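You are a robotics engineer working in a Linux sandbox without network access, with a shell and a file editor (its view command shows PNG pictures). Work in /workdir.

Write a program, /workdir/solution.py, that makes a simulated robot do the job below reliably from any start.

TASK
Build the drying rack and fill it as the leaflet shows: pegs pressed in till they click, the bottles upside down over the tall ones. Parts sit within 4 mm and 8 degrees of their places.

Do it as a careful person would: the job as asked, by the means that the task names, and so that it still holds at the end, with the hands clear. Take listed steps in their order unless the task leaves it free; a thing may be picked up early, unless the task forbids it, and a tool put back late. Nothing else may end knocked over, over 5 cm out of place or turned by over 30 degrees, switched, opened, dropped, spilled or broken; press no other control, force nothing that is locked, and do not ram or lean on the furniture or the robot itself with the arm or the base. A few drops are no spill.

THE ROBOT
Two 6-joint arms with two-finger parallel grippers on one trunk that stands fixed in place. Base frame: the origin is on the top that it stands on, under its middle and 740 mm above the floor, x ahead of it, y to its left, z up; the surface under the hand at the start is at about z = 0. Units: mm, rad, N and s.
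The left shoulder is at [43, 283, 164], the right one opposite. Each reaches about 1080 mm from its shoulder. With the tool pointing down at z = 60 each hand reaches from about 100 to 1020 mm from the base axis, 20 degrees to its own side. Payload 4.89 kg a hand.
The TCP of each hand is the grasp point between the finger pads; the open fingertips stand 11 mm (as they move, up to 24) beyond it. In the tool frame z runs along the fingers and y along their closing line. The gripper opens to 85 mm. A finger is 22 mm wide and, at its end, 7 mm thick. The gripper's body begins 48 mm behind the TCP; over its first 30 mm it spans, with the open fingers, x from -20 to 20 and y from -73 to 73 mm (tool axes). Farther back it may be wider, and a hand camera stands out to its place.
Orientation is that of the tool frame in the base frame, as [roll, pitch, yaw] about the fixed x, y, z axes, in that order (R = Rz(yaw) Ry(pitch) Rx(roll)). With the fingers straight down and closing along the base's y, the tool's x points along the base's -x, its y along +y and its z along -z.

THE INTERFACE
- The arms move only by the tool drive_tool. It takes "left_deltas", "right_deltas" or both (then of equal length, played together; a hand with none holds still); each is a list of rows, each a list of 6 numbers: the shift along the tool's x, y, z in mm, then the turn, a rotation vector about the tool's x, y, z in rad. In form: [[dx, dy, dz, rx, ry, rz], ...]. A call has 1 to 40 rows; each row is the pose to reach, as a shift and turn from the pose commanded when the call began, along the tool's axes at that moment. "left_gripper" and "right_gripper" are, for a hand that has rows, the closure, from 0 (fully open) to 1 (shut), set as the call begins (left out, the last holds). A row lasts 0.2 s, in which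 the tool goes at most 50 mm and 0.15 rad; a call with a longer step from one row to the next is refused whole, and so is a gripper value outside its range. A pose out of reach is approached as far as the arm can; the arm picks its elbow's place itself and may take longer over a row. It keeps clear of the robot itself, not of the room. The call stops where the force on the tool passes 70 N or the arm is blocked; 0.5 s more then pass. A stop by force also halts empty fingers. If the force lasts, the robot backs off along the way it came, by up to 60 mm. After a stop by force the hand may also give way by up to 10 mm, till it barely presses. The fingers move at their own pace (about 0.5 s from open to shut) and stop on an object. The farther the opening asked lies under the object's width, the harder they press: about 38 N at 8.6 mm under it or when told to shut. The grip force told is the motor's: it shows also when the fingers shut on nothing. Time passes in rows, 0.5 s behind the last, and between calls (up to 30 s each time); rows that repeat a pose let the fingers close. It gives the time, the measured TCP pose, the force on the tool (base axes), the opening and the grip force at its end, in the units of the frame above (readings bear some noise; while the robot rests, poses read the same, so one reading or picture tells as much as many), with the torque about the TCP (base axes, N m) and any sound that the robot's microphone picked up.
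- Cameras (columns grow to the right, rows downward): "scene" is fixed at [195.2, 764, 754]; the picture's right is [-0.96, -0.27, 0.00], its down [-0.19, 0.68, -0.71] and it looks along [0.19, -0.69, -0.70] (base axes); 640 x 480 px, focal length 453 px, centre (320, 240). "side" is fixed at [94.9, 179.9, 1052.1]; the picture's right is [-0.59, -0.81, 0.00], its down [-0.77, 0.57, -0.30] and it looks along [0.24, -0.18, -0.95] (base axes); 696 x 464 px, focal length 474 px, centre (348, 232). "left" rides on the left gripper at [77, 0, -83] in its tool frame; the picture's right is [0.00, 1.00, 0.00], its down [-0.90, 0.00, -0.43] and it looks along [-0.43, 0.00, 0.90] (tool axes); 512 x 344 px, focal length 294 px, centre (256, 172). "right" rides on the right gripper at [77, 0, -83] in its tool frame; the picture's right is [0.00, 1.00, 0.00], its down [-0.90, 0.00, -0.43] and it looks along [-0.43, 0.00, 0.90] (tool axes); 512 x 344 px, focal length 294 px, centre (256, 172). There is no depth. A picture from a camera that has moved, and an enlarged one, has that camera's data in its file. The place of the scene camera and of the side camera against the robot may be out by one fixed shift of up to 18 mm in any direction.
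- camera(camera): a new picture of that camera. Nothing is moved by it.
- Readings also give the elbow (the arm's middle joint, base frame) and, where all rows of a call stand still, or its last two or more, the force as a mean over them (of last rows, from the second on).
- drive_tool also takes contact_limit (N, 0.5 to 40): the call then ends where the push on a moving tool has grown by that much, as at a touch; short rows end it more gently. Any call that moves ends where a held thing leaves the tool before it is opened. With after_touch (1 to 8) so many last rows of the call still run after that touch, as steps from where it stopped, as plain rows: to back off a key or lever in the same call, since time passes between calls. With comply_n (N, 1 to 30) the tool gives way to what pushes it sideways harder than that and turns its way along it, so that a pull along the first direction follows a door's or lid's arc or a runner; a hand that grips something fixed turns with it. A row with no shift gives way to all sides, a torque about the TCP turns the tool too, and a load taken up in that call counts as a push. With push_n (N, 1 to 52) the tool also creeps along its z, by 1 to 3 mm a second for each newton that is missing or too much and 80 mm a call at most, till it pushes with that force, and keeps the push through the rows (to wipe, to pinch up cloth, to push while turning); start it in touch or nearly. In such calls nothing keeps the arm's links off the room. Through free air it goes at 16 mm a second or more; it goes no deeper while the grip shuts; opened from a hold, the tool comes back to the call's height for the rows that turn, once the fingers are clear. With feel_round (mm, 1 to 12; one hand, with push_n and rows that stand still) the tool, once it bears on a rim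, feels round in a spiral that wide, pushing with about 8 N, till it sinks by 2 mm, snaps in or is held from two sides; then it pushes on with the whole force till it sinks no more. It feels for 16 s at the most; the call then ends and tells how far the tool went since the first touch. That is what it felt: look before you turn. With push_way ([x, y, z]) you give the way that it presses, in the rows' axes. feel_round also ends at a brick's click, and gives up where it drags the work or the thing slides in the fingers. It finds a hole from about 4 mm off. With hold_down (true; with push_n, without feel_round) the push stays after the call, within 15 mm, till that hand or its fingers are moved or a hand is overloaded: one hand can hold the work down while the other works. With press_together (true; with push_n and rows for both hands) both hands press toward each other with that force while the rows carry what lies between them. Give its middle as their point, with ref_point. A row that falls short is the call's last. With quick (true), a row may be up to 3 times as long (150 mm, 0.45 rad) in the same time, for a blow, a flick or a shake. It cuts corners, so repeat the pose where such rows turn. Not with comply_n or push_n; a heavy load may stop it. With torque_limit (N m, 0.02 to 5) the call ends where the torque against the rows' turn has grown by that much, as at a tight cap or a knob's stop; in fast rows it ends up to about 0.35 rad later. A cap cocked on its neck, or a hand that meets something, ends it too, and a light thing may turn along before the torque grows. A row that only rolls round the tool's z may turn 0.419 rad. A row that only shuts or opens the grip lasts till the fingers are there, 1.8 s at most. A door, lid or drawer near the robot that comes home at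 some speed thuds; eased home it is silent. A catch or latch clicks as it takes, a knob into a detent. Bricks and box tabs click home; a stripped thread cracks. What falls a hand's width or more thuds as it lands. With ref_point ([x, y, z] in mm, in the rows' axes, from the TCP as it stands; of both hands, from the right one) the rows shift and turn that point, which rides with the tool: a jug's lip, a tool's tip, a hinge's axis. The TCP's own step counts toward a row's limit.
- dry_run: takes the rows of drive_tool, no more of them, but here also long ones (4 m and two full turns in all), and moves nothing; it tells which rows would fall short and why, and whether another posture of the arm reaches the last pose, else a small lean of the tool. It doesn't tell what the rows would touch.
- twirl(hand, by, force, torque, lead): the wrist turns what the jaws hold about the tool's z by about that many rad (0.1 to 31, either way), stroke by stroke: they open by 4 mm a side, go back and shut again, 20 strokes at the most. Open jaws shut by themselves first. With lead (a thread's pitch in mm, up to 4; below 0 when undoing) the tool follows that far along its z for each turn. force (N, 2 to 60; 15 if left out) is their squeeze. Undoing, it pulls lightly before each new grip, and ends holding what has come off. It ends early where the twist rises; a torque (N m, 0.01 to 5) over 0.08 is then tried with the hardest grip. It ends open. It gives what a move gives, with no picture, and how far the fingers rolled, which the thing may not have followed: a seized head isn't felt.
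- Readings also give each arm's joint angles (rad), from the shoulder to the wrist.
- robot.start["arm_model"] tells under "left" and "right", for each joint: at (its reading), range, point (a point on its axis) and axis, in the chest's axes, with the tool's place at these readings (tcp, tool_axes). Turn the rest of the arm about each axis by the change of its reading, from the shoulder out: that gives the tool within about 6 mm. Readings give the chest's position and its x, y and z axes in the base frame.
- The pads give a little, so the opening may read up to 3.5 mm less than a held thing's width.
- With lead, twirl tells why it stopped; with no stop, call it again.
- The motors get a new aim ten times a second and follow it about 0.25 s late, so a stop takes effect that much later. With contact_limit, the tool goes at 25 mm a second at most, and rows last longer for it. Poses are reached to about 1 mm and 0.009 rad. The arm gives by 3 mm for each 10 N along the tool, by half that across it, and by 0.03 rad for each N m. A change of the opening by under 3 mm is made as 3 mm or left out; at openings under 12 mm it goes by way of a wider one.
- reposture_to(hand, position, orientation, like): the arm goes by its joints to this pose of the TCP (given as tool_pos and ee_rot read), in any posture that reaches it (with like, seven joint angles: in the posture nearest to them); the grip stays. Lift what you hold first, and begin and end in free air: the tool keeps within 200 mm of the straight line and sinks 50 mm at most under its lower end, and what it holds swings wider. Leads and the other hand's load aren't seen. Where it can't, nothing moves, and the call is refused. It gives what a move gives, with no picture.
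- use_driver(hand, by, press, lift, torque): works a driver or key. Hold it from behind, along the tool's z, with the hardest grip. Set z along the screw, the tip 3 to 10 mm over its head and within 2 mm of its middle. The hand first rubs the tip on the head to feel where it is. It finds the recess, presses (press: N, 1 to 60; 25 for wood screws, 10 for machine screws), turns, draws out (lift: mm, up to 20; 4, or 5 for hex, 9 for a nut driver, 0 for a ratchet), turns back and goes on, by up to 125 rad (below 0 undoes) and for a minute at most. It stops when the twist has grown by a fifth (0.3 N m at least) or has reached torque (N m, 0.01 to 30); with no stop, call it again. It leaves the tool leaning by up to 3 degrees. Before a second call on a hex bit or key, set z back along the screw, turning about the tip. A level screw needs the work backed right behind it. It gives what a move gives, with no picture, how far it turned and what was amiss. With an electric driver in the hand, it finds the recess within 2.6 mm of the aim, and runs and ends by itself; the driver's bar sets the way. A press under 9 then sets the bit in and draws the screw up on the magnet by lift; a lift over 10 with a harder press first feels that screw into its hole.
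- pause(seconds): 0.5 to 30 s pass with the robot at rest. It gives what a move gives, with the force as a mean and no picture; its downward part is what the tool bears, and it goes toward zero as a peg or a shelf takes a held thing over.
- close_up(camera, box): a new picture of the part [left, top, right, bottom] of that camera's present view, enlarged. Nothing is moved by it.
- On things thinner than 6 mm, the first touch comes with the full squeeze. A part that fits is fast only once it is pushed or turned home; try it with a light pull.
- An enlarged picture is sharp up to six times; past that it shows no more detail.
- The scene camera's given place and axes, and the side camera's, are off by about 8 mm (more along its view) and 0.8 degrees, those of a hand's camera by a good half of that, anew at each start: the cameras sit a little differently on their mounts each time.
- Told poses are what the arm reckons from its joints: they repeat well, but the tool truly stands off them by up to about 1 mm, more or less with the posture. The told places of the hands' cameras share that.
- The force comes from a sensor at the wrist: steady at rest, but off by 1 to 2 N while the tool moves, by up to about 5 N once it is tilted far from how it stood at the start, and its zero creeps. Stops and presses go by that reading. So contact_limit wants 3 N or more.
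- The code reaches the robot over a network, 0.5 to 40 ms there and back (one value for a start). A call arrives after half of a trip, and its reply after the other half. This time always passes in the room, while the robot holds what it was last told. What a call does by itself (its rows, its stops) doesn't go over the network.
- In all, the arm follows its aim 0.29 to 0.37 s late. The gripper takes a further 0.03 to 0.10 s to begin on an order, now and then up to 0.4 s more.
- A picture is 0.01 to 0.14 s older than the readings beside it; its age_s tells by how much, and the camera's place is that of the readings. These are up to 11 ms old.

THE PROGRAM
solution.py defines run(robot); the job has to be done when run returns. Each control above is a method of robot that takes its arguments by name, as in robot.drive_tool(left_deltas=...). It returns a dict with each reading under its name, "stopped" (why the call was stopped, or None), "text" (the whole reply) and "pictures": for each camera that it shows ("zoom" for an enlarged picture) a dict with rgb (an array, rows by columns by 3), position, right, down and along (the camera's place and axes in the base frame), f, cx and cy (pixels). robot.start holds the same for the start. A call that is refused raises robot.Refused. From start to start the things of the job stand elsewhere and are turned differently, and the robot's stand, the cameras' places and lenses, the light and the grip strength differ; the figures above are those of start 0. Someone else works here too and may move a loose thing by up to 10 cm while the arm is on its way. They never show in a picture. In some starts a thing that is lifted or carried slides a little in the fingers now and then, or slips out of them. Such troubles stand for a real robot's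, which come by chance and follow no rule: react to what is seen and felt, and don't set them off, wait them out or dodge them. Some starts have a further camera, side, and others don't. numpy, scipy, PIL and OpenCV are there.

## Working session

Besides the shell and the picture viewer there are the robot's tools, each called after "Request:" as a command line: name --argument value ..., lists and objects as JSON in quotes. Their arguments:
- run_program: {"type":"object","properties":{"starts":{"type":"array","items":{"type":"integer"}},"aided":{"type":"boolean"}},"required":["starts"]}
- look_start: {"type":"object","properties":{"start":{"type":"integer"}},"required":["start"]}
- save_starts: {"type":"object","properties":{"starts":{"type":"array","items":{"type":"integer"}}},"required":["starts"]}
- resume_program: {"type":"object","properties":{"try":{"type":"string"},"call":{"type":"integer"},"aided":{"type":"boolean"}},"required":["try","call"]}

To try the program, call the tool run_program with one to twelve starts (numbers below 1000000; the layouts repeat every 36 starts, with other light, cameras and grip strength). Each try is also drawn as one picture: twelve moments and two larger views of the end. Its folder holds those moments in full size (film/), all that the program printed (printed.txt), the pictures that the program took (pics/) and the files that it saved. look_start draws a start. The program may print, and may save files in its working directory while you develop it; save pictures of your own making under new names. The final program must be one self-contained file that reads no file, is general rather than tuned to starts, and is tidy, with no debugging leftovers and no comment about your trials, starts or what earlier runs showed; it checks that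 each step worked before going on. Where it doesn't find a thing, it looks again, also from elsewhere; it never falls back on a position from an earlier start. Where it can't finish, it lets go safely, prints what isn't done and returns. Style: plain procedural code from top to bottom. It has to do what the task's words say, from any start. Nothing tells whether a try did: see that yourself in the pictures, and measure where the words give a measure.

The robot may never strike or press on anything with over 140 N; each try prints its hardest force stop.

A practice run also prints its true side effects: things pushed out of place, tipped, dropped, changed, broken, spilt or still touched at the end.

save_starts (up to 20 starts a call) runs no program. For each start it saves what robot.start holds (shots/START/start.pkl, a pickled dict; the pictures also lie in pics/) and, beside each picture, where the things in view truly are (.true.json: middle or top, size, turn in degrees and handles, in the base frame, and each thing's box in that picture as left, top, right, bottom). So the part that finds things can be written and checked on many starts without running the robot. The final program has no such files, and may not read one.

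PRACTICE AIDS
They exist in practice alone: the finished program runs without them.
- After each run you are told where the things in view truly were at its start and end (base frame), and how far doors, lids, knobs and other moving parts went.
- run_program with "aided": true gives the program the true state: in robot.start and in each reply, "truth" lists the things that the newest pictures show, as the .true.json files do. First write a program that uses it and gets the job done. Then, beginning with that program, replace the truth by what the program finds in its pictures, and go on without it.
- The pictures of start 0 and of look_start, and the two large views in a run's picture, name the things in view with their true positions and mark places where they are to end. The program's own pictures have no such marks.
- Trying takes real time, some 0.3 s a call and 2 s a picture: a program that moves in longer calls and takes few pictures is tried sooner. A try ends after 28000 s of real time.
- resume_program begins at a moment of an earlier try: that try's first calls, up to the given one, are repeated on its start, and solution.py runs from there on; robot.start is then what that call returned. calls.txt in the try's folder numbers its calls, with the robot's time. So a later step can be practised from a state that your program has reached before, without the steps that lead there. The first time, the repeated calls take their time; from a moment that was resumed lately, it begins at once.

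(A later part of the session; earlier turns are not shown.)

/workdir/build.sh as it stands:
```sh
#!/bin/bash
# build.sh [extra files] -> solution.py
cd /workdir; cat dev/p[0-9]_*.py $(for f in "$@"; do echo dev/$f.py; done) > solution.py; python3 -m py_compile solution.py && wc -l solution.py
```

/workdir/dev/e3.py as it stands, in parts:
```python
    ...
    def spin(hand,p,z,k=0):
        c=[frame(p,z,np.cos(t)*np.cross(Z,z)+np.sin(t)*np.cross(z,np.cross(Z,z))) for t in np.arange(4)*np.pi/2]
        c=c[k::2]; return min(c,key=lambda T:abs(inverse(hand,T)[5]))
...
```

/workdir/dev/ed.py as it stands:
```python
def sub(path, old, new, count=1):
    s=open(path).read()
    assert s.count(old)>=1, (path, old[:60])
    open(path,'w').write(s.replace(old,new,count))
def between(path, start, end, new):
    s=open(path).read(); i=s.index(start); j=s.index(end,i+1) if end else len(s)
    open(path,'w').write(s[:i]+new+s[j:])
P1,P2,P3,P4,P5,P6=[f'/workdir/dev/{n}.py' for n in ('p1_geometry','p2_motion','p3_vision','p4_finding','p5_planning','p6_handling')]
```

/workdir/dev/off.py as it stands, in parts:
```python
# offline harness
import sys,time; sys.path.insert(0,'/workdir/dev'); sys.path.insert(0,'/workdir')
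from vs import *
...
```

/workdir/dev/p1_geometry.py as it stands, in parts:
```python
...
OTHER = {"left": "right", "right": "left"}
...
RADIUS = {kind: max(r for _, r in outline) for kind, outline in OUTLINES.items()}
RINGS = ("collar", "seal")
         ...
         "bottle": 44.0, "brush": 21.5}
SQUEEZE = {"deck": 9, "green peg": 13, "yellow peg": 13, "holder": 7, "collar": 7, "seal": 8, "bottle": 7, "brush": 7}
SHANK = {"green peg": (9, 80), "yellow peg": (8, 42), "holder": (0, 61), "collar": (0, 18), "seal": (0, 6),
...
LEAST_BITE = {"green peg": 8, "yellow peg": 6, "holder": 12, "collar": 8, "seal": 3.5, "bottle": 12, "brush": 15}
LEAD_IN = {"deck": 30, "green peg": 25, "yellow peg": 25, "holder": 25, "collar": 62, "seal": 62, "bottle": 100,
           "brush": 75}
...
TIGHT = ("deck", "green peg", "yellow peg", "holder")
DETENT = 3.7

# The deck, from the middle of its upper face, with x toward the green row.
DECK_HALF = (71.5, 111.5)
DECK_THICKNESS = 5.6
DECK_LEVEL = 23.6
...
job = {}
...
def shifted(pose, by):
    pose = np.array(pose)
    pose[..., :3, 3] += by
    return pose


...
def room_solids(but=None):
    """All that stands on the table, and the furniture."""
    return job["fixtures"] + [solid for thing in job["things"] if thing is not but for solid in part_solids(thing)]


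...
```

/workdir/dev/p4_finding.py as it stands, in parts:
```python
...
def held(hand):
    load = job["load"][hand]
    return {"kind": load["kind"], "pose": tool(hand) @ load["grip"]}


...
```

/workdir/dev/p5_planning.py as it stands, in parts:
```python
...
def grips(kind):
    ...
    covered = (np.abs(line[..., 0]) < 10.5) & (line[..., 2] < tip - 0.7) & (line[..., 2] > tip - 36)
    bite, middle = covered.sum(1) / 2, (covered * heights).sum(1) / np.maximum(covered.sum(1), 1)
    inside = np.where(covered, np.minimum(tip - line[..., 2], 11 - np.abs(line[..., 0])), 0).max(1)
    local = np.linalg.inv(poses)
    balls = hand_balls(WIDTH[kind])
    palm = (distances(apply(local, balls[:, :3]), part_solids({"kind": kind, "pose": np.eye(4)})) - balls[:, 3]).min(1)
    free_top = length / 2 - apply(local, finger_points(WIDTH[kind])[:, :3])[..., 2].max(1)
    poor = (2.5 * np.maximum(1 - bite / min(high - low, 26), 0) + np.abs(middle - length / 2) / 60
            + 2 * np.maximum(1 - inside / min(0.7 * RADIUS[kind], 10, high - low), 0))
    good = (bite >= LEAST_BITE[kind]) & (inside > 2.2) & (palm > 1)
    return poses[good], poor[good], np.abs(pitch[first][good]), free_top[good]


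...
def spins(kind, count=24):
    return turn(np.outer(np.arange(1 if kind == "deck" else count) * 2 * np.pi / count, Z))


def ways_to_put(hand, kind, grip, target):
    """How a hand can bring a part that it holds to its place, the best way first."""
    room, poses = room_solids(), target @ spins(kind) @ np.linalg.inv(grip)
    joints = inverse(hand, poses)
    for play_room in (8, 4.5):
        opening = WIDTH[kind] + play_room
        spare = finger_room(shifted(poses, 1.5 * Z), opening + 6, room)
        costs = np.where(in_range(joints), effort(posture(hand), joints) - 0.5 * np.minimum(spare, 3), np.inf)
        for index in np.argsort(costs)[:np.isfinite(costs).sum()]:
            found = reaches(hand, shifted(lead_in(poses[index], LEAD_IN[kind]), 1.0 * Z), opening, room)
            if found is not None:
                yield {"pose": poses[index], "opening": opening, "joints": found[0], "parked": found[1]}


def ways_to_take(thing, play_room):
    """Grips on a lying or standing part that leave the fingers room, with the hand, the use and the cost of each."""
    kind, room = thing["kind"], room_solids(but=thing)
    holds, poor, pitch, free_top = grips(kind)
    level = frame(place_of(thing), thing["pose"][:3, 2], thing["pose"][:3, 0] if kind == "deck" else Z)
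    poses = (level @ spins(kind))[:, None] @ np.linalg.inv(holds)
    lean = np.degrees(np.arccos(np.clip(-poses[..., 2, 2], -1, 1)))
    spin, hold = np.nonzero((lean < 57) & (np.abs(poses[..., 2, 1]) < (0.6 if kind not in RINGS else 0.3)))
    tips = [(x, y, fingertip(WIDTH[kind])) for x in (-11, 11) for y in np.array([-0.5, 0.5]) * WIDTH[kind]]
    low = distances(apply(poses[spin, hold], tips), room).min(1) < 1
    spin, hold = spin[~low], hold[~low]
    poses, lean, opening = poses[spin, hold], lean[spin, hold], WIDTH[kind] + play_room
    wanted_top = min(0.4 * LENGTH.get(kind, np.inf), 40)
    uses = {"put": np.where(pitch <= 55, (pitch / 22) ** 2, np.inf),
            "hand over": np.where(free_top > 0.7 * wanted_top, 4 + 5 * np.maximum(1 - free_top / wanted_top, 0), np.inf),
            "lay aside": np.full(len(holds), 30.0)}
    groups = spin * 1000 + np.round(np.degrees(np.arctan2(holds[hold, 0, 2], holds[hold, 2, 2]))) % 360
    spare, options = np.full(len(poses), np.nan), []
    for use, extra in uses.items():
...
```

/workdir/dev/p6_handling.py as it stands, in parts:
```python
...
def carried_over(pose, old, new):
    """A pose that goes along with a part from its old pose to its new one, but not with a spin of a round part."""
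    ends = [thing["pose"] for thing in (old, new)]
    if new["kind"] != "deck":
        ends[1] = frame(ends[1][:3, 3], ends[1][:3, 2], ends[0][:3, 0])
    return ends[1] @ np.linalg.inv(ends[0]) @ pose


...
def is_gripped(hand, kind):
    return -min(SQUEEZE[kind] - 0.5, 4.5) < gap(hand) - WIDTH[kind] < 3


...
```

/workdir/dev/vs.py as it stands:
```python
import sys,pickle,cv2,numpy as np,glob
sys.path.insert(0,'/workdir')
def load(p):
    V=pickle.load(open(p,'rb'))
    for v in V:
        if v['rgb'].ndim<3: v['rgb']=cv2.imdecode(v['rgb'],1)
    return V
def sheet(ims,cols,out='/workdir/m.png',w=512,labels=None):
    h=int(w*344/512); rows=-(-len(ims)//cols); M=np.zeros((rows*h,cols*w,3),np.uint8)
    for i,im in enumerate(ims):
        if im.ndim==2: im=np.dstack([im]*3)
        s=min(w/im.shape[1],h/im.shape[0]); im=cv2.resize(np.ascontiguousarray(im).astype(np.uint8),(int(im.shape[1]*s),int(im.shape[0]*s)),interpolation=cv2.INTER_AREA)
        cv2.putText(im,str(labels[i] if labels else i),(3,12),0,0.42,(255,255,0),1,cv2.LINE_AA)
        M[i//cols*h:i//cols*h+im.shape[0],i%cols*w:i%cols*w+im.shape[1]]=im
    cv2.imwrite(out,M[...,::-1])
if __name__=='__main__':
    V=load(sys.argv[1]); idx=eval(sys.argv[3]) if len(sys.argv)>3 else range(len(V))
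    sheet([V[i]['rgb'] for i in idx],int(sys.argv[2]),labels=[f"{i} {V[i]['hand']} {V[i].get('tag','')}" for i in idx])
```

```bash
cd /workdir; cat dev/p6_handling.py
```

```text
# ---------------------------------------------------------------- looking round

def look_at(hand, thing):
    if thing["kind"] == "deck":
        return wide_view(hand)
    return near_view(hand, corners(part_solids(thing)[0]))


def unlike(views):
    """A dislike for camera poses that are turned like those of these views."""
    def dislike(lenses):
        turns = [np.linalg.norm(steps(view["mount"], lenses)[1], axis=1) for view in views]
        return 8 * np.maximum(1.6 - np.min(turns, 0), 0) if views else 0
    return dislike


def look_round():
    """Scan one part of the table after another, beginning where a part was last lost."""
    spots, lost, job["lost"] = SEARCH_SPOTS, job["lost"], None
    if lost is not None:
        spots = [lost[:2]] + sorted(spots, key=lambda spot: np.linalg.norm(spot - lost[:2]))
    for tilt, (x, y) in itertools.product((0, 35, 55), spots):
        for hand in HANDS if y > 0 else HANDS[::-1]:
            if look_from(hand, (x, y, 0), 430, tilt):
                scan(wide_view(hand))
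                yield
                break


def survey(least):
    """Look round till the place of every part is known."""
    needed = collections.Counter(kind for kind, _ in STEPS[:None if is_placed(*STEPS[0]) else 1])
    for count, _ in zip(range(1, 2 * len(SEARCH_SPOTS)), look_round()):
        things = job["things"] + [load for load in job["load"].values() if load]
        if count >= least and not needed - collections.Counter(thing["kind"] for thing in things):
            break


def look_closely(hand, thing):
    """Look at a loose part from the side, and make sure which way round it is."""
    axis = thing["pose"][:3, 2]
    if look_from(hand, place_of(thing), 230, 35, lambda lenses: 6 * np.abs(lenses[:, :3, 2] @ axis)):
        scan(wide_view(hand))
    if thing["kind"] == "holder" and look_from(hand, place_of(thing), 230, 45,
                                               lambda lenses: -12 * np.abs(lenses[:, :3, 2] @ axis)):
        scan(wide_view(hand))
    if thing["views"]:
        thing.update(right_way_round(thing, thing["views"]))


def find_workplace():
    """Find the tray with both cameras, and from it the board, the furniture and the leaflet."""
    job["fixtures"] = [box(np.eye(4), spans) for spans in UNEXPLORED]
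    views, trays = [], []
    for hand in HANDS:
        spots = [(330, -mirror(hand)[1] * y) for y in (150, 0, -150, 350, -350)]
        while spots:
            if look_from(hand, np.r_[spots.pop(0), 0], 500, 0):
                view = wide_view(hand)
                tray = find_tray(view)
                if tray is not None:
                    balance_colours(view, tray)
                    views.append(view)
                    trays.append(tray)
                    break
    if not trays:
        raise Trouble("the tray was not found")
    tray = fit(trays[0], views, (10, 6, 4), (30, 30, 4, 0.001))
    tray["pose"][2, 3] = 0
    set_fixtures(tray)
    job["things"] = [tray]
    leaflet = find_leaflet(views, tray)
    if leaflet is None:
        job["fixtures"].append(box(tray["pose"], ((205, 410), (-330, 330), (0, 285))))
    else:
        job["things"].append(leaflet)
    for view in views:
        scan(view)


def calibrate(hand):
    """Learn how a camera sits on its mount from views of the deck from all round."""
    deck, views, before = known("deck")[0], [], job["correction"][hand]
    for distance, tilt in ((250, 0), (250, 30), (250, 30), (380, 0), (250, 30), (300, 15), (280, 30)):
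        if look_from(hand, place_of(deck), distance, tilt, unlike(views)):
            views.append(wide_view(hand))
        if len(views) > 3:
            doubt = (30, 30, 10, 0.05) if "views" in deck else (30, 30, 0.25, 0.001)
            found = fit(deck, views, (12, 10, 8, 5, 3, 2, 1.2, 1.2), doubt, calibrating=True)
            views = [view for view in views if fit(found, [view], (1.2,))["match"] > 0.65]
            if len(views) > 3:
                deck.update(found)
                job["calibrated"].add(hand)
                return
            job["correction"][hand] = before
    if "views" in deck:
        forget(deck)
    raise Trouble(f"the {hand} camera could not be calibrated")


def measure_tray(hand):
    tray = known("tray")[0]
    for distance in (300, 350, 400):
        if look_from(hand, place_of(tray), distance, 0):
            found = fit(tray, [wide_view(hand)], (12, 8, 5, 3, 2, 1.2), (30, 30, 0.1, 0.001))
            if is_clear(found):
                tray.update(found)
                set_fixtures(tray)
                return


# ---------------------------------------------------------------- handling

def carried_over(pose, old, new):
    """A pose that goes along with a part from its old pose to its new one, but not with a spin of a round part."""
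    ends = [thing["pose"] for thing in (old, new)]
    if new["kind"] != "deck":
        ends[1] = frame(ends[1][:3, 3], ends[1][:3, 2], ends[0][:3, 0])
    return ends[1] @ np.linalg.inv(ends[0]) @ pose


def agrees(one, other, mm, degrees):
    """Whether two poses of a part are that near to each other."""
    shift, rotation = steps(one["pose"], other["pose"])
    apart = angle(one["pose"][:3, 2], other["pose"][:3, 2])
    return np.linalg.norm(shift) < mm and (np.degrees(np.linalg.norm(rotation)) if one["kind"] == "deck" else apart) < degrees


def is_gripped(hand, kind):
    return -min(SQUEEZE[kind] - 0.5, 4.5) < gap(hand) - WIDTH[kind] < 3


def close_on(hand, pose, kind):
    """Shut the fingers if they have reached their pose; tells whether they hold the part."""
    if np.linalg.norm((tool(hand) - pose)[:3, 3]) > 3:
        return False
    set_gap(hand, max(WIDTH[kind] - SQUEEZE[kind], 0))
    return is_gripped(hand, kind)


def in_grip(hand, thing):
    """The pose of a part in the frame of the tool, where the pads have brought it into the middle between them."""
    grip = np.linalg.inv(tool(hand)) @ thing["pose"]
    return grip if thing["kind"] == "deck" else frame(grip[:3, 3] * (1, 0, 1), grip[:3, 2] * (1, 0, 1))


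def note_grip(hand, thing):
    job["load"][hand] = {"kind": thing["kind"], "grip": in_grip(hand, thing)}


def lose(thing, why):
    """Give up what is known of the place of a part."""
    forget(thing)
    job["lost"] = place_of(thing)
    raise Trouble(f"the {thing['kind']} {why}")


def check_hold(hand):
    part = held(hand)
    if not is_gripped(hand, part["kind"]):
        job["load"][hand] = None
        lose(part, f"has slipped out of the {hand} hand")


def find_in_hand(hand, views):
    """The part that a hand holds, wherever it may have slid between the pads; or None."""
    expected, pivot = held(hand), tool(hand) @ turn(0 * Z, 12 * Z)
    best = fit(expected, views, (6, 4, 3, 2, 1.2, 1.2), (10, 10, 10, 0.2))
    for swing, slide in itertools.product((0, -0.3, 0.3, -0.6, 0.6), (0, 10, 20)):
        if best["match"] > 0.65:
            break
        pose = shifted(pivot @ turn(swing * Y) @ np.linalg.inv(pivot) @ expected["pose"], -slide * Z)
        found = fit(dict(expected, pose=pose), views, (8, 6, 4, 3, 2, 1.2, 1.2), (10, 10, 10, 0.2))
        best = found if found["match"] > best["match"] + 0.03 else best
    return best if best["match"] > 0.45 else None


def check_grip(hand, closely=False):
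    """Make sure that a part has not slid in the fingers. If in doubt, the other hand looks at it from the side."""
    check_hold(hand)
    expected, watcher = held(hand), OTHER[hand]
    views = [look_at(hand, expected)]
    found = fit(expected, views, (4, 2, 1.2, 1.2), (2, 2, 2, 0.05))
    if expected["kind"] != "deck":
        mm, degrees = (1.3, 1.5) if expected["kind"] in TIGHT else (2, 3)
        if not closely and found["match"] > 0.55 and agrees(expected, found, mm, degrees):
            return
        across = tool(hand)[:3, 1]
        if look_from(watcher, place_of(expected), 220, 65, lambda lenses: -8 * np.abs(lenses[:, :3, 2] @ across)):
            views.append(near_view(watcher, corners(part_solids(expected)[0]), 30))
    found = find_in_hand(hand, views)
    if found is None:
        lay_aside(hand)
        raise Trouble(f"it is not clear how the {expected['kind']} lies in the {hand} hand")
    note_grip(hand, found)
    if not agrees(expected, held(hand), 2.5, 3):
        raise Trouble(f"the {expected['kind']} has slid in the {hand} hand")


def in_the_way(kind, target):
    """The loose parts of a kind that lie where one of them is to go."""
    solids, balls = part_solids({"kind": kind, "pose": target}), part_balls({"kind": kind})
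    return [part for part in loose(kind) if (distances(apply(part["pose"], balls[:, :3]), solids) < balls[:, 3]).any()]


def choose(kind, target):
    """A loose part of a kind, and the way to take it; the table is searched if there is none."""
    for _ in itertools.chain([None], look_round()):
        parts, last_resort = in_the_way(kind, target) or loose(kind), None
        for thing in sorted(parts, key=lambda thing: np.linalg.norm(place_of(thing) - target[:3, 3])):
            way = plan(thing, target, job["missed"])
            if way is not None and way["use"] != "lay aside":
                return thing, way
            last_resort = last_resort or way and (thing, way)
        if last_resort:
            return last_resort
    raise Impasse(f"no {kind} was found that can be taken")


def choose_with_care(kind, seat):
    """The same, after the hand that is to take the part has had a close look at it."""
    thing, way = choose(kind, place_for(kind, seat))
    for _ in range(4):
        seen, hand = thing, way["hand"]
        if hand not in job["calibrated"]:
            calibrate(hand)
            measure_tray(hand)
        look_closely(hand, thing)
        if not any(part is seen for part in loose()):
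            lose(seen, "is no longer where it was")
        thing, way = choose(kind, place_for(kind, seat))
        if thing is seen and way["hand"] == hand:
            break
    return thing, way


def take(kind, seat):
    """Pick up a part of a kind."""
    thing, way = choose_with_care(kind, seat)
    hand, pose, planned = way["hand"], way["pose"], dict(thing)
    views, before = [view for view in thing["views"] if view["hand"] == hand][-2:], {id(part) for part in loose()}
    travel(hand, way["joints"][-1], way["opening"], way["parked"])
    scan(wide_view(hand))
    if any(id(part) not in before and np.linalg.norm(place_of(part) - pose[:3, 3]) < 170 for part in loose()):
        raise Trouble(f"things have been moved near the {kind}")
    for is_near in (False, True):
        path = lead_in(pose, LEAD_IN[kind])
        halfway = np.argmax(np.linalg.norm((path - pose)[:, :3, 3], axis=1) > 45)
        if is_near:
            creep(hand, path[:halfway - 1:-1])
        views.append(look_at(hand, thing))
        if fit(thing, views[-1:], (4, 2, 1.5), (4, 4, 3, 0.1))["match"] < 0.5:
            lose(thing, "is no longer where it was")
        thing.update(fit(thing, views, (3, 2, 1.2, 1.2)), views=views[-2:])
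        pose = carried_over(way["pose"], planned, thing)
    if "peg" in kind:
        thing.update(right_way_round(thing, views))
    if not agrees(planned, thing, 4, 8):
        raise Trouble(f"the {kind} lies otherwise than it seemed")
    path = lead_in(pose, LEAD_IN[kind])
    align(hand, path[halfway])
    creep(hand, path[halfway - 1::-1])
    if not close_on(hand, pose, kind):
        job["missed"].append((hand, pose))
        set_gap(hand, way["opening"])
        lose(thing, "was missed by the fingers")
    forget(thing)
    note_grip(hand, thing)
    move(hand, lead_in(tool(hand), LEAD_IN[kind])[1:])
    check_hold(hand)


def hand_over(giver, meeting):
    """Pass a part to the other hand."""
    taker, kind = OTHER[giver], job["load"][giver]["kind"]
    travel(giver, meeting["giver"], None, aside(giver, meeting["giver"], gap(giver)))
    travel(taker, meeting["taker"], meeting["opening"])
    check_hold(giver)
    expected = held(giver)
    found = find_in_hand(giver, [look_at(giver, expected), look_at(taker, expected)])
    if found is None or not agrees(expected, found, 4, 5):
        check_grip(giver, closely=True)
        raise Trouble(f"the {kind} was not clearly seen in the {giver} hand")
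    found["pose"] = frame(place_of(found), (tool(giver) @ in_grip(giver, found))[:3, 2])
    pose = carried_over(tool(giver) @ meeting["relative"], expected, found)
    align(taker, shifted(pose, -55 * pose[:3, 2]))
    creep(taker, [pose])
    check_hold(giver)
    if not close_on(taker, pose, kind):
        set_gap(taker, meeting["opening"])
        move(taker, [shifted(pose, -70 * pose[:3, 2])])
        raise Trouble(f"the {taker} hand has missed the {kind}")
    note_grip(taker, found)
    job["load"][giver] = None
    set_gap(giver, meeting["opening"])
    move(giver, [shifted(tool(giver), -70 * tool(giver)[:3, 2])])
    check_hold(taker)


def let_go(hand, opening):
    """Open the fingers and draw them away."""
    kind, job["load"][hand] = job["load"][hand]["kind"], None
    set_gap(hand, opening)
    path = lead_in(tool(hand), LEAD_IN[kind])
    creep(hand, path[1:-3], 15)
    move(hand, path[-3:])


def lay_aside(hand):
    """Put a part down on a free spot, from where it can be taken afresh."""
    part = held(hand)
    way = way_to_lay_aside(hand, part["kind"], job["load"][hand]["grip"])
    if way is None:
        raise Trouble(f"there is no room to put the {part['kind']} down")
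    travel(hand, way["joints"][-1], None, way["parked"])
    creep(hand, list(lead_in(way["pose"], 40)[::-1]) + [shifted(way["pose"], -3 * Z)], 4)
    check_hold(hand)
    job["lost"] = place_of(held(hand))
    let_go(hand, way["opening"])


# ---------------------------------------------------------------- putting parts in

def place_for(kind, seat):
    """The pose of a part in the finished rack."""
    if kind == "deck":
        return shifted(known("tray")[0]["pose"], DECK_LEVEL * Z)
    return known("deck")[0]["pose"] @ frame((*seat, LENGTH[kind] / 2 + 3 * (kind == "brush")))


def is_placed(kind, seat):
    return any(thing.get("seat") == seat for thing in known(kind))


def refit_deck(view):
    """The deck has a little play in the tray, and takes the parts on it along."""
    deck = known("deck")[0]
    found = fit(deck, [view], (5, 3, 2, 1.2), (3, 3, 0.1, 0.001))
    if found["match"] > 0.5 and found["in sight"] > 0.15:
        deck.update(found)
        for part in job["things"]:
            if "seat" in part and part is not deck:
                part["pose"] = place_for(part["kind"], part["seat"])


def is_seated(kind, seat, view):
    """Whether a part shows upright in its place."""
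    if kind != "deck":
        refit_deck(view)
    part = {"kind": kind, "pose": place_for(kind, seat)}
    found = fit(part, [view], (4, 2, 1.2, 1.2), (4, 4, 0.3, 0.005))
    return found["match"] > 0.5 and found["in sight"] > 0.25 and agrees(part, found, 3, 3)


def press(hand, force, over=None, **options):
    """Push the tool straight down with a force. The arm gives way sideways under it, unless it is kept over a point."""
    pose = tool(hand)
    offset = np.zeros(3) if over is None else (over - pose[:3, 3]) * (1, 1, 0)
    rows = [shifted(pose, min(row / 3, 1) * offset) for row in range(1, 7)]
    drive(hand, rows, push_n=force, push_way=(-pose[2, :3]).tolist(), **options)


def press_home(hand, over):
    """Press ever harder till there is a click or the fingers have slid down to the deck, and then ease off."""
    for force in (17, 24, 31, 38, 45, 52):
        if not job["clicked"] and finger_room(tool(hand)[None], gap(hand), part_solids(known("deck")[0]))[0] > 1:
            press(hand, force, over)
    for force in (14, 3):
        press(hand, force, over)


def press_on_top(hand, peg):
    """Right a peg that stands loose in its socket, and press it home with the tips of the shut fingers."""
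    half = LENGTH[peg["kind"]] / 2
    view = look_at(hand, peg)
    found = fit(dict(peg, pose=shifted(peg["pose"], DETENT * Z)), [view], (6, 4, 3, 2, 1.2), (4, 4, 0.5, 0.2))
    top, home = apply(found["pose"], [half * Z])[0], place_of(peg) + half * Z
    for heading in sorted(ROUND, key=lambda heading: -heading @ tool(hand)[:3, 0]):
        path = lead_in(frame(top + fingertip(0) * Z, -Z, heading), 25)
        way = reaches(hand, path, 0.0, room_solids())
        if way is not None:
            set_gap(hand, 0)
            travel(hand, way[0][-1], None, way[1])
            align(hand, path[-4])
            if not creep(hand, [shifted(path[0], -(DETENT + 3) * Z)]):
                press(hand, 5)
                press(hand, 5, home)
                press_home(hand, home)
            return move(hand, lead_in(tool(hand), 25)[-4:])


def lower(hand, pose):
    """Lower a part into its place, which the tool has reached at this pose; tells whether it has gone in."""
    kind = job["load"][hand]["kind"]

    def is_in():
        check_hold(hand)
        return tool(hand)[2, 3] - pose[2, 3] < SEATED[kind]

    job["clicked"] = False
    creep(hand, [shifted(pose, -4 * Z)])
    over = tool(hand)[:3, 3]
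    if "peg" in kind:
        press(hand, 10, over)
    if kind in TIGHT and not is_in():
        press(hand, 10, feel_round=4)
        press(hand, 3)
        over = tool(hand)[:3, 3]
    if not is_in():
        return False
    if "peg" in kind:
        press_home(hand, over)
    return True


def put(hand, seat, way):
    """Bring the part that a hand holds to its place, let it go, and make sure that it sits there."""
    kind = job["load"][hand]["kind"]
    travel(hand, way["joints"][-1], None, way["parked"])
    check_grip(hand, closely="balked" in job["load"][hand])
    if kind != "deck":
        refit_deck(wide_view(hand))
    part = {"kind": kind, "pose": place_for(kind, seat), "seat": seat}
    pose = carried_over(way["pose"], {"pose": way["pose"] @ job["load"][hand]["grip"]}, part)
    path = lead_in(pose, LEAD_IN[kind])
    move(hand, path[:-5:-1])
    align(hand, path[-4])
    if not lower(hand, pose):
        job["load"][hand]["balked"] = True
        move(hand, lead_in(tool(hand), LEAD_IN[kind])[-4:])
        lose(part, "does not go into its place")
    let_go(hand, way["opening"])
    if "peg" in kind:
        for _ in range(2):
            if not job["clicked"]:
                press_on_top(hand, part)
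        is_done = job["clicked"]
    else:
        is_done = (is_seated(kind, seat, wide_view(hand))
                   or look_from(hand, place_of(part), 260, 30) and is_seated(kind, seat, wide_view(hand)))
    if not is_done:
        lose(part, "does not sit as it should")
    job["things"].append(dict(part, pose=place_for(kind, seat)))


# ---------------------------------------------------------------- the job

def withdraw():
    """After a trouble, bring the hands up and take note of a part that has slipped out."""
    for hand in HANDS:
        if job["load"][hand] is not None:
            check_hold(hand)
    for hand in HANDS:
        if tool(hand)[2, 3] < ABOVE_THINGS or job["load"][hand] is None and tool(hand)[2, 3] < 200:
            creep(hand, lead_in(tool(hand), 40)[1:], 15)


def advance(kind, seat):
    """Do the next thing that brings a part of a kind nearer to its seat."""
    if job["lost"] is not None:
        survey(1)
    hand = next((hand for hand in HANDS if job["load"][hand] is not None), None)
    if hand is None:
        return take(kind, seat)
    load, target = job["load"][hand], place_for(kind, seat)
    if load["kind"] != kind or in_the_way(kind, target):
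        return lay_aside(hand)
    if angle(load["grip"][:3, 2], -Z) < 60:
        way = next(ways_to_put(hand, kind, load["grip"], target), None)
        if way is not None:
            return put(hand, seat, way)
    meeting = None if kind == "deck" else way_to_hand_over(hand, kind, load["grip"], target)
    return lay_aside(hand) if meeting is None else hand_over(hand, meeting)


def attempt(step, *arguments):
    """Try a step; tells whether it went without trouble."""
    try:
        if job["troubled"]:
            withdraw()
        job["troubled"] = False
        step(*arguments)
    except (Trouble, job["robot"].Refused) as trouble:
        print(f"Trouble: {trouble}.")
        job["troubled"] = True
    return not job["troubled"]


def persist(step, *arguments):
    if not any(attempt(step, *arguments) for _ in range(4)):
        raise Impasse("a step has failed again and again")


def install(kind, seat):
    job["missed"], tries = [], 0
    while not is_placed(kind, seat):
        tries += 1
        if tries > 24:
            raise Impasse(f"the {kind} could not be put in")
        attempt(advance, kind, seat)


def inspect():
    """Look at the rack from several sides. A part that shows in its place in none of the views counts as lost."""
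    doubtful, views = [part for part in job["things"] if "seat" in part and part["kind"] not in TIGHT[:3]], []
    for hand in HANDS * 3:
        if doubtful and look_from(hand, place_of(known("deck")[0]) + 30 * Z, 300, 30, unlike(views)):
            views.append(wide_view(hand))
            doubtful = [part for part in doubtful if not is_seated(part["kind"], part["seat"], views[-1])]
    for part in doubtful:
        forget(part)
        job["lost"] = place_of(part)


def clear_hands():
    """Put down what is still held, and park the arms."""
    for hand in HANDS:
        if job["load"][hand] is not None:
            lay_aside(hand)
    for hand in HANDS:
        travel(hand, PARKED[0])


def build():
    persist(find_workplace)
    install(*STEPS[0])
    for hand in HANDS:
        persist(calibrate, hand)
    persist(survey, 8)
    for _ in range(3):
        for kind, seat in STEPS:
            install(kind, seat)
        persist(inspect)
        if all(is_placed(kind, seat) for kind, seat in STEPS):
            break


def run(robot):
    job.clear()
    job.update(robot=robot, now=robot.start, things=[], fixtures=[], lost=None, missed=[], clicked=False,
               troubled=False, calibrated=set(), load=dict.fromkeys(HANDS), random=np.random.default_rng(0),
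               correction=dict.fromkeys(HANDS, np.eye(4)), balance=dict.fromkeys(HANDS, np.ones(3)),
               focal={hand: robot.start["pictures"][hand]["f"] for hand in HANDS})
    try:
        build()
    except Impasse as impasse:
        print(f"Stopping: {impasse}.")
    if not any(attempt(clear_hands) for _ in range(4)):
        print("Not done: the hands are not clear.")
    undone = [kind for kind, seat in STEPS if not is_placed(kind, seat)]
    print(f"Not in place: {', '.join(undone)}." if undone else "The rack is built and filled.")
```

```bash
cd /workdir; cp -r dev /tmp/dev_bak4
cat > /tmp/ed1.py <<'E'
import sys; sys.path.insert(0,'/workdir/dev')
from ed import *
sub(P1,'''SQUEEZE = {"deck": 9, "green peg": 13, "yellow peg": 13, "holder": 7, "collar": 7, "seal": 8, "bottle": 7, "brush": 7}''',
 '''SQUEEZE = {"deck": 9, "green peg": 13, "yellow peg": 13, "holder": 7, "collar": 7, "seal": 12.5, "bottle": 7,
           "brush": 7}''')
sub(P1,'"collar": 62, "seal": 62,','"collar": 62, "seal": 54,')
sub(P1,'''DETENT = 3.7
''','''DETENT = 3.7

# The soft seal is held deep between the pads, so it is let go a little above the deck.
RELEASE = collections.defaultdict(float, seal=10.0)
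''')
sub(P5,'min(0.7 * RADIUS[kind], 10, high - low), 0))','min(0.7 * RADIUS[kind], 10), 0))')
sub(P5,'room).min(1) < 1\n    spin, hold = spin[~low]','room).min(1) < 0\n    spin, hold = spin[~low]')
sub(P5,'room, poses = room_solids(), target @ spins(kind) @ np.linalg.inv(grip)','room, poses = room_solids(), shifted(target, RELEASE[kind] * Z) @ spins(kind) @ np.linalg.inv(grip)')
sub(P6,'''def is_gripped(hand, kind):
''','''def is_gripped(hand, kind):
    if kind == "seal":
        return job["now"][hand + "_grip_force"] > 1.0
''')
sub(P6,'''    expected, watcher = held(hand), OTHER[hand]
    views''','''    expected, watcher = held(hand), OTHER[hand]
    if expected["kind"] == "seal":
        return
    views''')
sub(P6,'''    pose = carried_over(way["pose"], {"pose": way["pose"] @ job["load"][hand]["grip"]}, part)
''','''    pose = carried_over(way["pose"], {"pose": way["pose"] @ job["load"][hand]["grip"]}, part)
    pose = shifted(pose, RELEASE[kind] * Z)
''')
sub(P6,'meeting = None if kind == "deck" else way_to','meeting = None if kind in RINGS + ("deck",) else way_to')
E
python3 /tmp/ed1.py; cat dev/t8.py; cat dev/off.py; ls runs; ls runs/019_start24
```

```text
exec(open('/workdir/dev/off.py').read())
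from truth import truth
def world(s,stage):
    reset(); job['now']={}
    for h in HANDS:
        T=forward(h,PARKED[0])[0]; job['now'].update({h+'_tool_pos':T[:3,3],h+'_ee_rot':Rotation.from_matrix(T[:3,:3]).as_euler('xyz'),h+'_joint angles':np.insert(PARKED[0],2,0),h+'_finger_gap':85.})
    T=truth(s); seal=max([t['centre'] for t in T if 'seal' in t['name']],key=lambda c:c[1]); tp=frame([seal[0]+5,seal[1]+180,0])
    tray={'kind':'tray','pose':tp}; set_fixtures(tray); leaf={'kind':'leaflet','pose':tp@frame(LEAFLET_MIDDLE,LEAFLET_FACING)}
    job['things']=[tray,leaf,{'kind':'deck','pose':shifted(tp,24*Z)}]
    for t in T:
        kind=next((k for k in ('holder','bottle','collar','seal','brush','green peg','yellow peg') if k in t['name']),None)
        if kind is None: continue
        lying=t['tilt']>45; y=np.radians(t['yaw'])
        ax=np.array([np.cos(y),np.sin(y),0])*(1 if hash(s)%2 else -1) if lying else (-Z if kind=='bottle' else Z)
        job['things'].append({'kind':kind,'pose':frame(np.array(t['centre'])+(0.5*Z if lying else 0),ax),'views':[]})
    return tp
def tgt(kind,deck,i):
    xy={'green peg':GREEN_SOCKETS,'yellow peg':YELLOW_SOCKETS,'holder':[HOLDER_SEAT],'collar':YELLOW_SOCKETS[:2],'seal':YELLOW_SOCKETS[2:],'bottle':GREEN_SOCKETS,'brush':[HOLDER_SEAT]}[kind][i]
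    return deck@frame(list(xy)+[LENGTH[kind]/2+(3 if kind=='brush' else 0)])
if __name__=='__main__':
  print(forward('right',PARKED[0])[0][:3,3],{k:len(grips(k)[0]) for k in OUTLINES})
  for s in eval(sys.argv[1]):
    world(s,0); deck=known('deck')[0]['pose']; out=[]
    for kind in ('green peg','yellow peg','holder','collar','seal','bottle','brush'):
        for i,t in enumerate(known(kind)):
            t0=time.time(); w=plan(t,tgt(kind,deck,i)); dt=time.time()-t0
            if w is None: out.append(f'{kind[:3]} NONE {place_of(t)}')
            else:
                lean=angle(w['pose'][:3,2],-Z); m=w.get('meeting')
                out.append(f"{kind[:3]} {w['hand'][0]}{w['use'][0]}{lean:.0f}"+(f"/{angle(m['grip'][:3,2],-Z):.0f}" if m else '')+('t' if w['opening']<WIDTH[kind]+6 else '')+('' if np.allclose(w['parked'],PARKED[0]) else 'P')+(f' {dt:.1f}s' if dt>1.5 else ''))
            forget(t); job['things'].append({'kind':kind,'pose':tgt(kind,deck,i)})
    print(s,'; '.join(out),flush=True)
# offline harness
import sys,time; sys.path.insert(0,'/workdir/dev'); sys.path.insert(0,'/workdir')
from vs import *
import os
for p in sorted(glob.glob('/workdir/dev/p[0-9]_*.py')): exec(compile(open(p).read(),p,'exec'))
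np.set_printoptions(suppress=True,precision=2,linewidth=170)
def reset():
    job.clear(); job.update(things=[],fixtures=[],load={h:None for h in HANDS},random=np.random.default_rng(0),correction={h:np.eye(4) for h in HANDS},balance={h:np.ones(3) for h in HANDS},focal={h:293.9 for h in HANDS})
reset()
def from_shot(p):
    now={}
    for h in HANDS:
        now[h+'_tool_pos']=p['tool'][h][:3,3]; now[h+'_ee_rot']=Rotation.from_matrix(p['tool'][h][:3,:3]).as_euler('xyz'); now[h+'_joint angles']=np.insert(p['q'][h],2,0); now[h+'_finger_gap']=p['gap'][h]
    job['now']=now; return make_view(p['cam'],p,p['rgb'])
def from_view(v):
    job['now']=v['now']; m=v['mount']
    w=make_view(v['hand'],dict(position=m[:3,3],along=m[:3,2],right=m[:3,0],f=v['f'],cx=v['centre'][0],cy=v['centre'][1]),v['rgb']); return w
def draw(view,things,reach=1.2,crop=None,up=1):
    im=view['rgb'].copy(); e=cv2.morphologyEx(view['robot'].astype(np.uint8),cv2.MORPH_GRADIENT,np.ones((3,3)))>0; im[e]=(255,0,255)
    im=cv2.resize(im,None,fx=up,fy=up,interpolation=cv2.INTER_CUBIC); allp=[]
    for t in things:
        P,N,o,c,f,sh=find_edges(t,view,[],reach)
        if not len(P): continue
        for p,q,cc in zip(project(view,P)[0],project(view,P+N*o[:,None])[0],c):
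            cv2.circle(im,tuple(np.int32(((p+.5)*up-.5)*8)),8,(255,0,0),-1,cv2.LINE_AA,3)
        allp.append(project(view,P)[0]*up)
    if crop and allp:
        a=np.concatenate(allp); lo=np.maximum(a.min(0)-crop,0).astype(int); hi=(a.max(0)+crop).astype(int); im=im[lo[1]:hi[1],lo[0]:hi[0]]
    return im
def rv(V,i):
    """replay view i of a run's views.pkl, with the job as it then was"""
    v=V[i]; job.update(now=v['now'],correction=dict(v['correction']),balance=dict(v['balance']),load=dict(v['load']),things=[dict(t) for t in v['things']],calibrated=set(HANDS),lost=None,missed=[])
    for t in job['things']:
        if 'seat' not in t and t['kind'] in OUTLINES: t['views']=[]
    if known('tray'): set_fixtures(known('tray')[0])
    m=v['mount']; rgb=v['rgb'] if v['rgb'].ndim==3 else cv2.imdecode(v['rgb'],1)
    w=make_view(v['hand'],dict(position=m[:3,3],along=m[:3,2],right=m[:3,0],f=v['f'],cx=v['centre'][0]+.5,cy=v['centre'][1]+.5),np.ascontiguousarray(rgb[...,::-1])); w['id']=i; return w
def runviews(r): return pickle.load(open(glob.glob(f'/workdir/runs/{r}*/views.pkl')[0],'rb'))
003_start7
004_start8
005_start24
006_start1
007_start1
008_start0
008_start2
009_start100
009_start139
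009_start21
009_start22
009_start23
009_start47
009_start5
009_start7
009_start86
009_start9
010_start0
010_start24
011_start0
011_start24
012_start0
013_start24
014_start24
015_start24
016_start24
017_start24
018_start24
019_start24
calls.txt
film
film.png
log.txt
pics
printed.txt
solution.py
views.pkl
```

```bash
cd /workdir; nproc; sed -i "s/ax=np.array(\[np.cos(y),np.sin(y),0\])\*(1 if hash(s)%2 else -1)/ax=np.array([-np.sin(y),np.cos(y),0])*SIGN/" dev/t8.py; sed -i "s/^def world/SIGN=int(sys.argv[2]) if len(sys.argv)>2 else 1\ndef world/" dev/t8.py; sed -i "s/{'kind':'deck','pose':shifted(tp,24\*Z)}/{'kind':'deck','pose':shifted(tp,23.6*Z)}/" dev/t8.py; cat dev/truth.py 2>/dev/null || cat truth.py; OMP_NUM_THREADS=1 timeout 300 python3 dev/t8.py "[24]" 1; ./build.sh dbg e7
```

```text
2
import json,pickle
def truth(s):
    th={}
    for c in ['scene','side','left','right']:
        for t in json.load(open(f'shots/{s}/pics/000_{c}.true.json'))['things']:
            th[(t['name'],tuple(t['centre']))]=t
    return list(th.values())
if __name__=='__main__':
    names=['white peg deck','small blue bottle','black collar','orange seal','teal brush holder','pink neck brush','tall green peg','short yellow peg']
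    for n in names:
        print(n)
        for s in range(36):
            print(' ',s,' | '.join('%4d %4d %3d y%4d t%3d'%(*t['centre'],t['yaw'],t['tilt']) for t in truth(s) if t['name']==n), set(tuple(t['size']) for t in truth(s) if t['name']==n) if s<3 else '')
[ 430.37 -412.34  348.96] {'green peg': 4557, 'yellow peg': 4172, 'holder': 4978, 'collar': 2382, 'seal': 978, 'bottle': 2791, 'brush': 865}
24 gre rp0; gre rp0; gre lp0P; yel rh0/0P; yel lp45; yel rh0/0P; hol lh0/0P; col rp0; col lp0; sea rp0; sea rp0; bot rh0/0; bot rh0/0; bot rh0/0; bru rp0
1929 solution.py
```

```bash
cd /workdir; (OMP_NUM_THREADS=1 nohup python3 dev/t8.py "range(36)" 1 > /tmp/t8p.txt 2>&1; OMP_NUM_THREADS=1 nohup python3 dev/t8.py "range(36)" -1 > /tmp/t8m.txt 2>&1) > /dev/null 2>&1 &
```

```text
(no output)
```

Request:
run_program --starts '[3,13,28]' --aided true

```text
start 3: the program ran to its end; ended at 1462 s after 1242 calls; force stops 0; side effects: none; picture: runs/020_start3/film.png
truly, at the start (base frame, mm): white peg deck middle [410.0, 250.0, 24.0], turned -90.0 degrees; small blue bottle middle [446.0, -44.0, 62.0], turned 144.0 degrees; small blue bottle middle [337.0, -414.0, 62.0], turned -76.0 degrees; small blue bottle middle [225.0, -491.0, 21.0], turned -175.0 degrees; black collar middle [289.0, 339.0, 15.0], turned 36.0 degrees; orange seal middle [315.0, -200.0, 17.0], turned -90.0 degrees; black collar middle [215.0, 384.0, 14.0], turned 160.0 degrees; orange seal middle [315.0, -275.0, 17.0], turned -90.0 degrees; teal brush holder middle [248.0, -357.0, 37.0], turned 140.0 degrees; pink neck brush middle [382.0, -355.0, 70.0], turned -90.0 degrees; tall green peg middle [230.0, -190.0, 51.0], turned -90.0 degrees; tall green peg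 middle [230.0, -245.0, 51.0], turned -90.0 degrees; tall green peg middle [230.0, -300.0, 51.0], turned -90.0 degrees; short yellow peg middle [167.0, 348.0, 6.0], turned 14.0 degrees; short yellow peg middle [174.0, 281.0, 6.0], turned 71.0 degrees; short yellow peg middle [237.0, 321.0, 12.0], turned -152.0 degrees
truly, at the end (base frame, mm): white peg deck middle [317.0, -21.0, 36.0], turned -90.0 degrees; small blue bottle middle [445.0, -45.0, 62.0], turned 144.0 degrees; small blue bottle middle [335.0, -415.0, 62.0], turned -76.0 degrees; small blue bottle middle [225.0, -491.0, 21.0], turned -175.0 degrees; black collar middle [288.0, 338.0, 15.0], turned 36.0 degrees; orange seal middle [314.0, -201.0, 17.0], turned -90.0 degrees; black collar middle [214.0, 383.0, 14.0], turned 160.0 degrees; orange seal middle [314.0, -276.0, 17.0], turned -90.0 degrees; teal brush holder middle [247.0, -358.0, 37.0], turned 140.0 degrees; pink neck brush middle [381.0, -356.0, 70.0], turned -90.0 degrees; tall green peg middle [356.0, 63.0, 67.0], turned -68.0 degrees; tall green peg middle [357.0, 6.0, 67.0], turned -64.0 degrees; tall green peg middle [358.0, -54.0, 67.0], turned -63.0 degrees; short yellow peg middle [167.0, 348.0, 6.0], turned 14.0 degrees; short yellow peg middle [275.0, 6.0, 48.0], turned -136.0 degrees; short yellow peg middle [275.0, -48.0, 48.0], turned -126.0 degrees
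Trouble: things have been moved near the yellow peg.
Trouble: the yellow peg was missed by the fingers.
Trouble: the yellow peg lies otherwise than it seemed.
Trouble: the yellow peg was missed by the fingers.
Trouble: the yellow peg lies otherwise than it seemed.
Trouble: the yellow peg was missed by the fingers.
Trouble: the yellow peg lies otherwise than it seemed.
Trouble: the yellow peg was missed by the fingers.
Stopping: no yellow peg was found that can be taken.
Not in place: yellow peg, holder, collar, collar, seal, seal, bottle, bottle, bottle, brush.

start 13: the program ran to its end; ended at 1405 s after 950 calls; force stops 0; side effects: none; picture: runs/020_start13/film.png
truly, at the start (base frame, mm): white peg deck middle [410.0, 350.0, 24.0], turned -90.0 degrees; small blue bottle middle [460.0, 22.0, 62.0], turned 88.0 degrees; small blue bottle middle [438.0, -162.0, 62.0], turned 163.0 degrees; small blue bottle middle [575.0, -262.0, 21.0], turned -88.0 degrees; black collar middle [291.0, 343.0, 15.0], turned 75.0 degrees; orange seal middle [315.0, -100.0, 17.0], turned -90.0 degrees; black collar middle [208.0, 222.0, 15.0], turned -96.0 degrees; orange seal middle [315.0, -175.0, 17.0], turned -90.0 degrees; teal brush holder middle [105.0, -284.0, 31.0], turned 141.0 degrees; pink neck brush middle [382.0, -255.0, 70.0], turned -90.0 degrees; tall green peg middle [230.0, -90.0, 51.0], turned -90.0 degrees; tall green peg middle [230.0, -145.0, 51.0], turned -90.0 degrees; tall green peg middle [230.0, -200.0, 51.0], turned -90.0 degrees; short yellow peg middle [253.0, 428.0, 12.0], turned -40.0 degrees; short yellow peg middle [161.0, 371.0, 6.0], turned 57.0 degrees; short yellow peg middle [281.0, 408.0, 12.0], turned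 96.0 degrees
truly, at the end (base frame, mm): white peg deck middle [318.0, 79.0, 36.0], turned -90.0 degrees; small blue bottle middle [459.0, 20.0, 62.0], turned 88.0 degrees; small blue bottle middle [437.0, -164.0, 62.0], turned 163.0 degrees; small blue bottle middle [575.0, -262.0, 21.0], turned -88.0 degrees; black collar middle [274.0, 160.0, 32.0], turned 84.0 degrees; orange seal middle [314.0, -102.0, 17.0], turned -90.0 degrees; black collar middle [207.0, 220.0, 15.0], turned -96.0 degrees; orange seal middle [314.0, -177.0, 17.0], turned -90.0 degrees; teal brush holder middle [358.0, -6.0, 54.0], turned 170.0 degrees; pink neck brush middle [381.0, -257.0, 70.0], turned -90.0 degrees; tall green peg middle [357.0, 163.0, 67.0], turned -83.0 degrees; tall green peg middle [358.0, 105.0, 67.0], turned -76.0 degrees; tall green peg middle [357.0, 46.0, 67.0], turned -74.0 degrees; short yellow peg middle [275.0, -3.0, 48.0], turned -98.0 degrees; short yellow peg middle [276.0, 51.0, 48.0], turned -100.0 degrees; short yellow peg middle [276.0, 105.0, 48.0], turned 119.0 degrees
Trouble: things have been moved near the deck.
Trouble: the yellow peg was missed by the fingers.
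Trouble: the yellow peg was missed by the fingers.
Trouble: the yellow peg was missed by the fingers.
Trouble: the yellow peg was missed by the fingers.
Trouble: the yellow peg was missed by the fingers.
Trouble: the yellow peg was missed by the fingers.
Trouble: the yellow peg was missed by the fingers.
Trouble: the yellow peg was missed by the fingers.
Trouble: there is no free way for the right arm.
Trouble: the yellow peg was missed by the fingers.
Trouble: the yellow peg was missed by the fingers.
Trouble: the yellow peg was missed by the fingers.
Trouble: there is no free way for the right arm.
Trouble: the collar is no longer where it was.
aborted too many troubles

start 28: the program ran to its end; ended at 1309 s after 947 calls; force stops 0; side effects: none; picture: runs/020_start28/film.png
truly, at the start (base frame, mm): white peg deck middle [410.0, 250.0, 24.0], turned -90.0 degrees; small blue bottle middle [404.0, -193.0, 62.0], turned 139.0 degrees; small blue bottle middle [358.0, -414.0, 62.0], turned 88.0 degrees; small blue bottle middle [319.0, -488.0, 21.0], turned 1.0 degrees; black collar middle [177.0, 232.0, 12.0], turned 176.0 degrees; orange seal middle [315.0, -200.0, 17.0], turned -90.0 degrees; black collar middle [198.0, 86.0, 15.0], turned -72.0 degrees; orange seal middle [315.0, -275.0, 17.0], turned -90.0 degrees; teal brush holder middle [280.0, -343.0, 37.0], turned 152.0 degrees; pink neck brush middle [382.0, -355.0, 70.0], turned -90.0 degrees; tall green peg middle [230.0, -190.0, 51.0], turned -90.0 degrees; tall green peg middle [230.0, -245.0, 51.0], turned -90.0 degrees; tall green peg middle [230.0, -300.0, 51.0], turned -90.0 degrees; short yellow peg middle [260.0, 292.0, 12.0], turned -90.0 degrees; short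 yellow peg middle [200.0, 369.0, 12.0], turned -135.0 degrees; short yellow peg middle [270.0, 361.0, 12.0], turned -147.0 degrees
truly, at the end (base frame, mm): white peg deck middle [318.0, -22.0, 36.0], turned -90.0 degrees; small blue bottle middle [358.0, 63.0, 79.0], turned -54.0 degrees; small blue bottle middle [359.0, 3.0, 79.0], turned 3.0 degrees; small blue bottle middle [360.0, -54.0, 79.0], turned -15.0 degrees; black collar middle [277.0, 5.0, 32.0], turned -86.0 degrees; orange seal middle [276.0, -49.0, 26.0], turned -55.0 degrees; black collar middle [276.0, 58.0, 32.0], turned -45.0 degrees; orange seal middle [277.0, -104.0, 26.0], turned -66.0 degrees; teal brush holder middle [359.0, -108.0, 54.0], turned -173.0 degrees; pink neck brush middle [358.0, -108.0, 91.0], turned -34.0 degrees; tall green peg middle [358.0, 62.0, 67.0], turned -78.0 degrees; tall green peg middle [358.0, 3.0, 67.0], turned -65.0 degrees; tall green peg middle [359.0, -54.0, 67.0], turned -76.0 degrees; short yellow peg middle [275.0, 5.0, 49.0], turned 3.0 degrees; short yellow peg middle [277.0, -104.0, 48.0], turned -160.0 degrees; short yellow peg middle [276.0, -50.0, 48.0], turned 50.0 degrees
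Trouble: the green peg has slid in the right hand.
Trouble: things have been moved near the yellow peg.
Trouble: the holder is no longer where it was.
Trouble: the collar has slid in the right hand.
Trouble: the right arm was stopped: stopped in row 4 (right hand): the held thing left the tool; the commanded pose is now the measured one.
Trouble: the seal has slipped out of the right hand.
The rack is built and filled.
```

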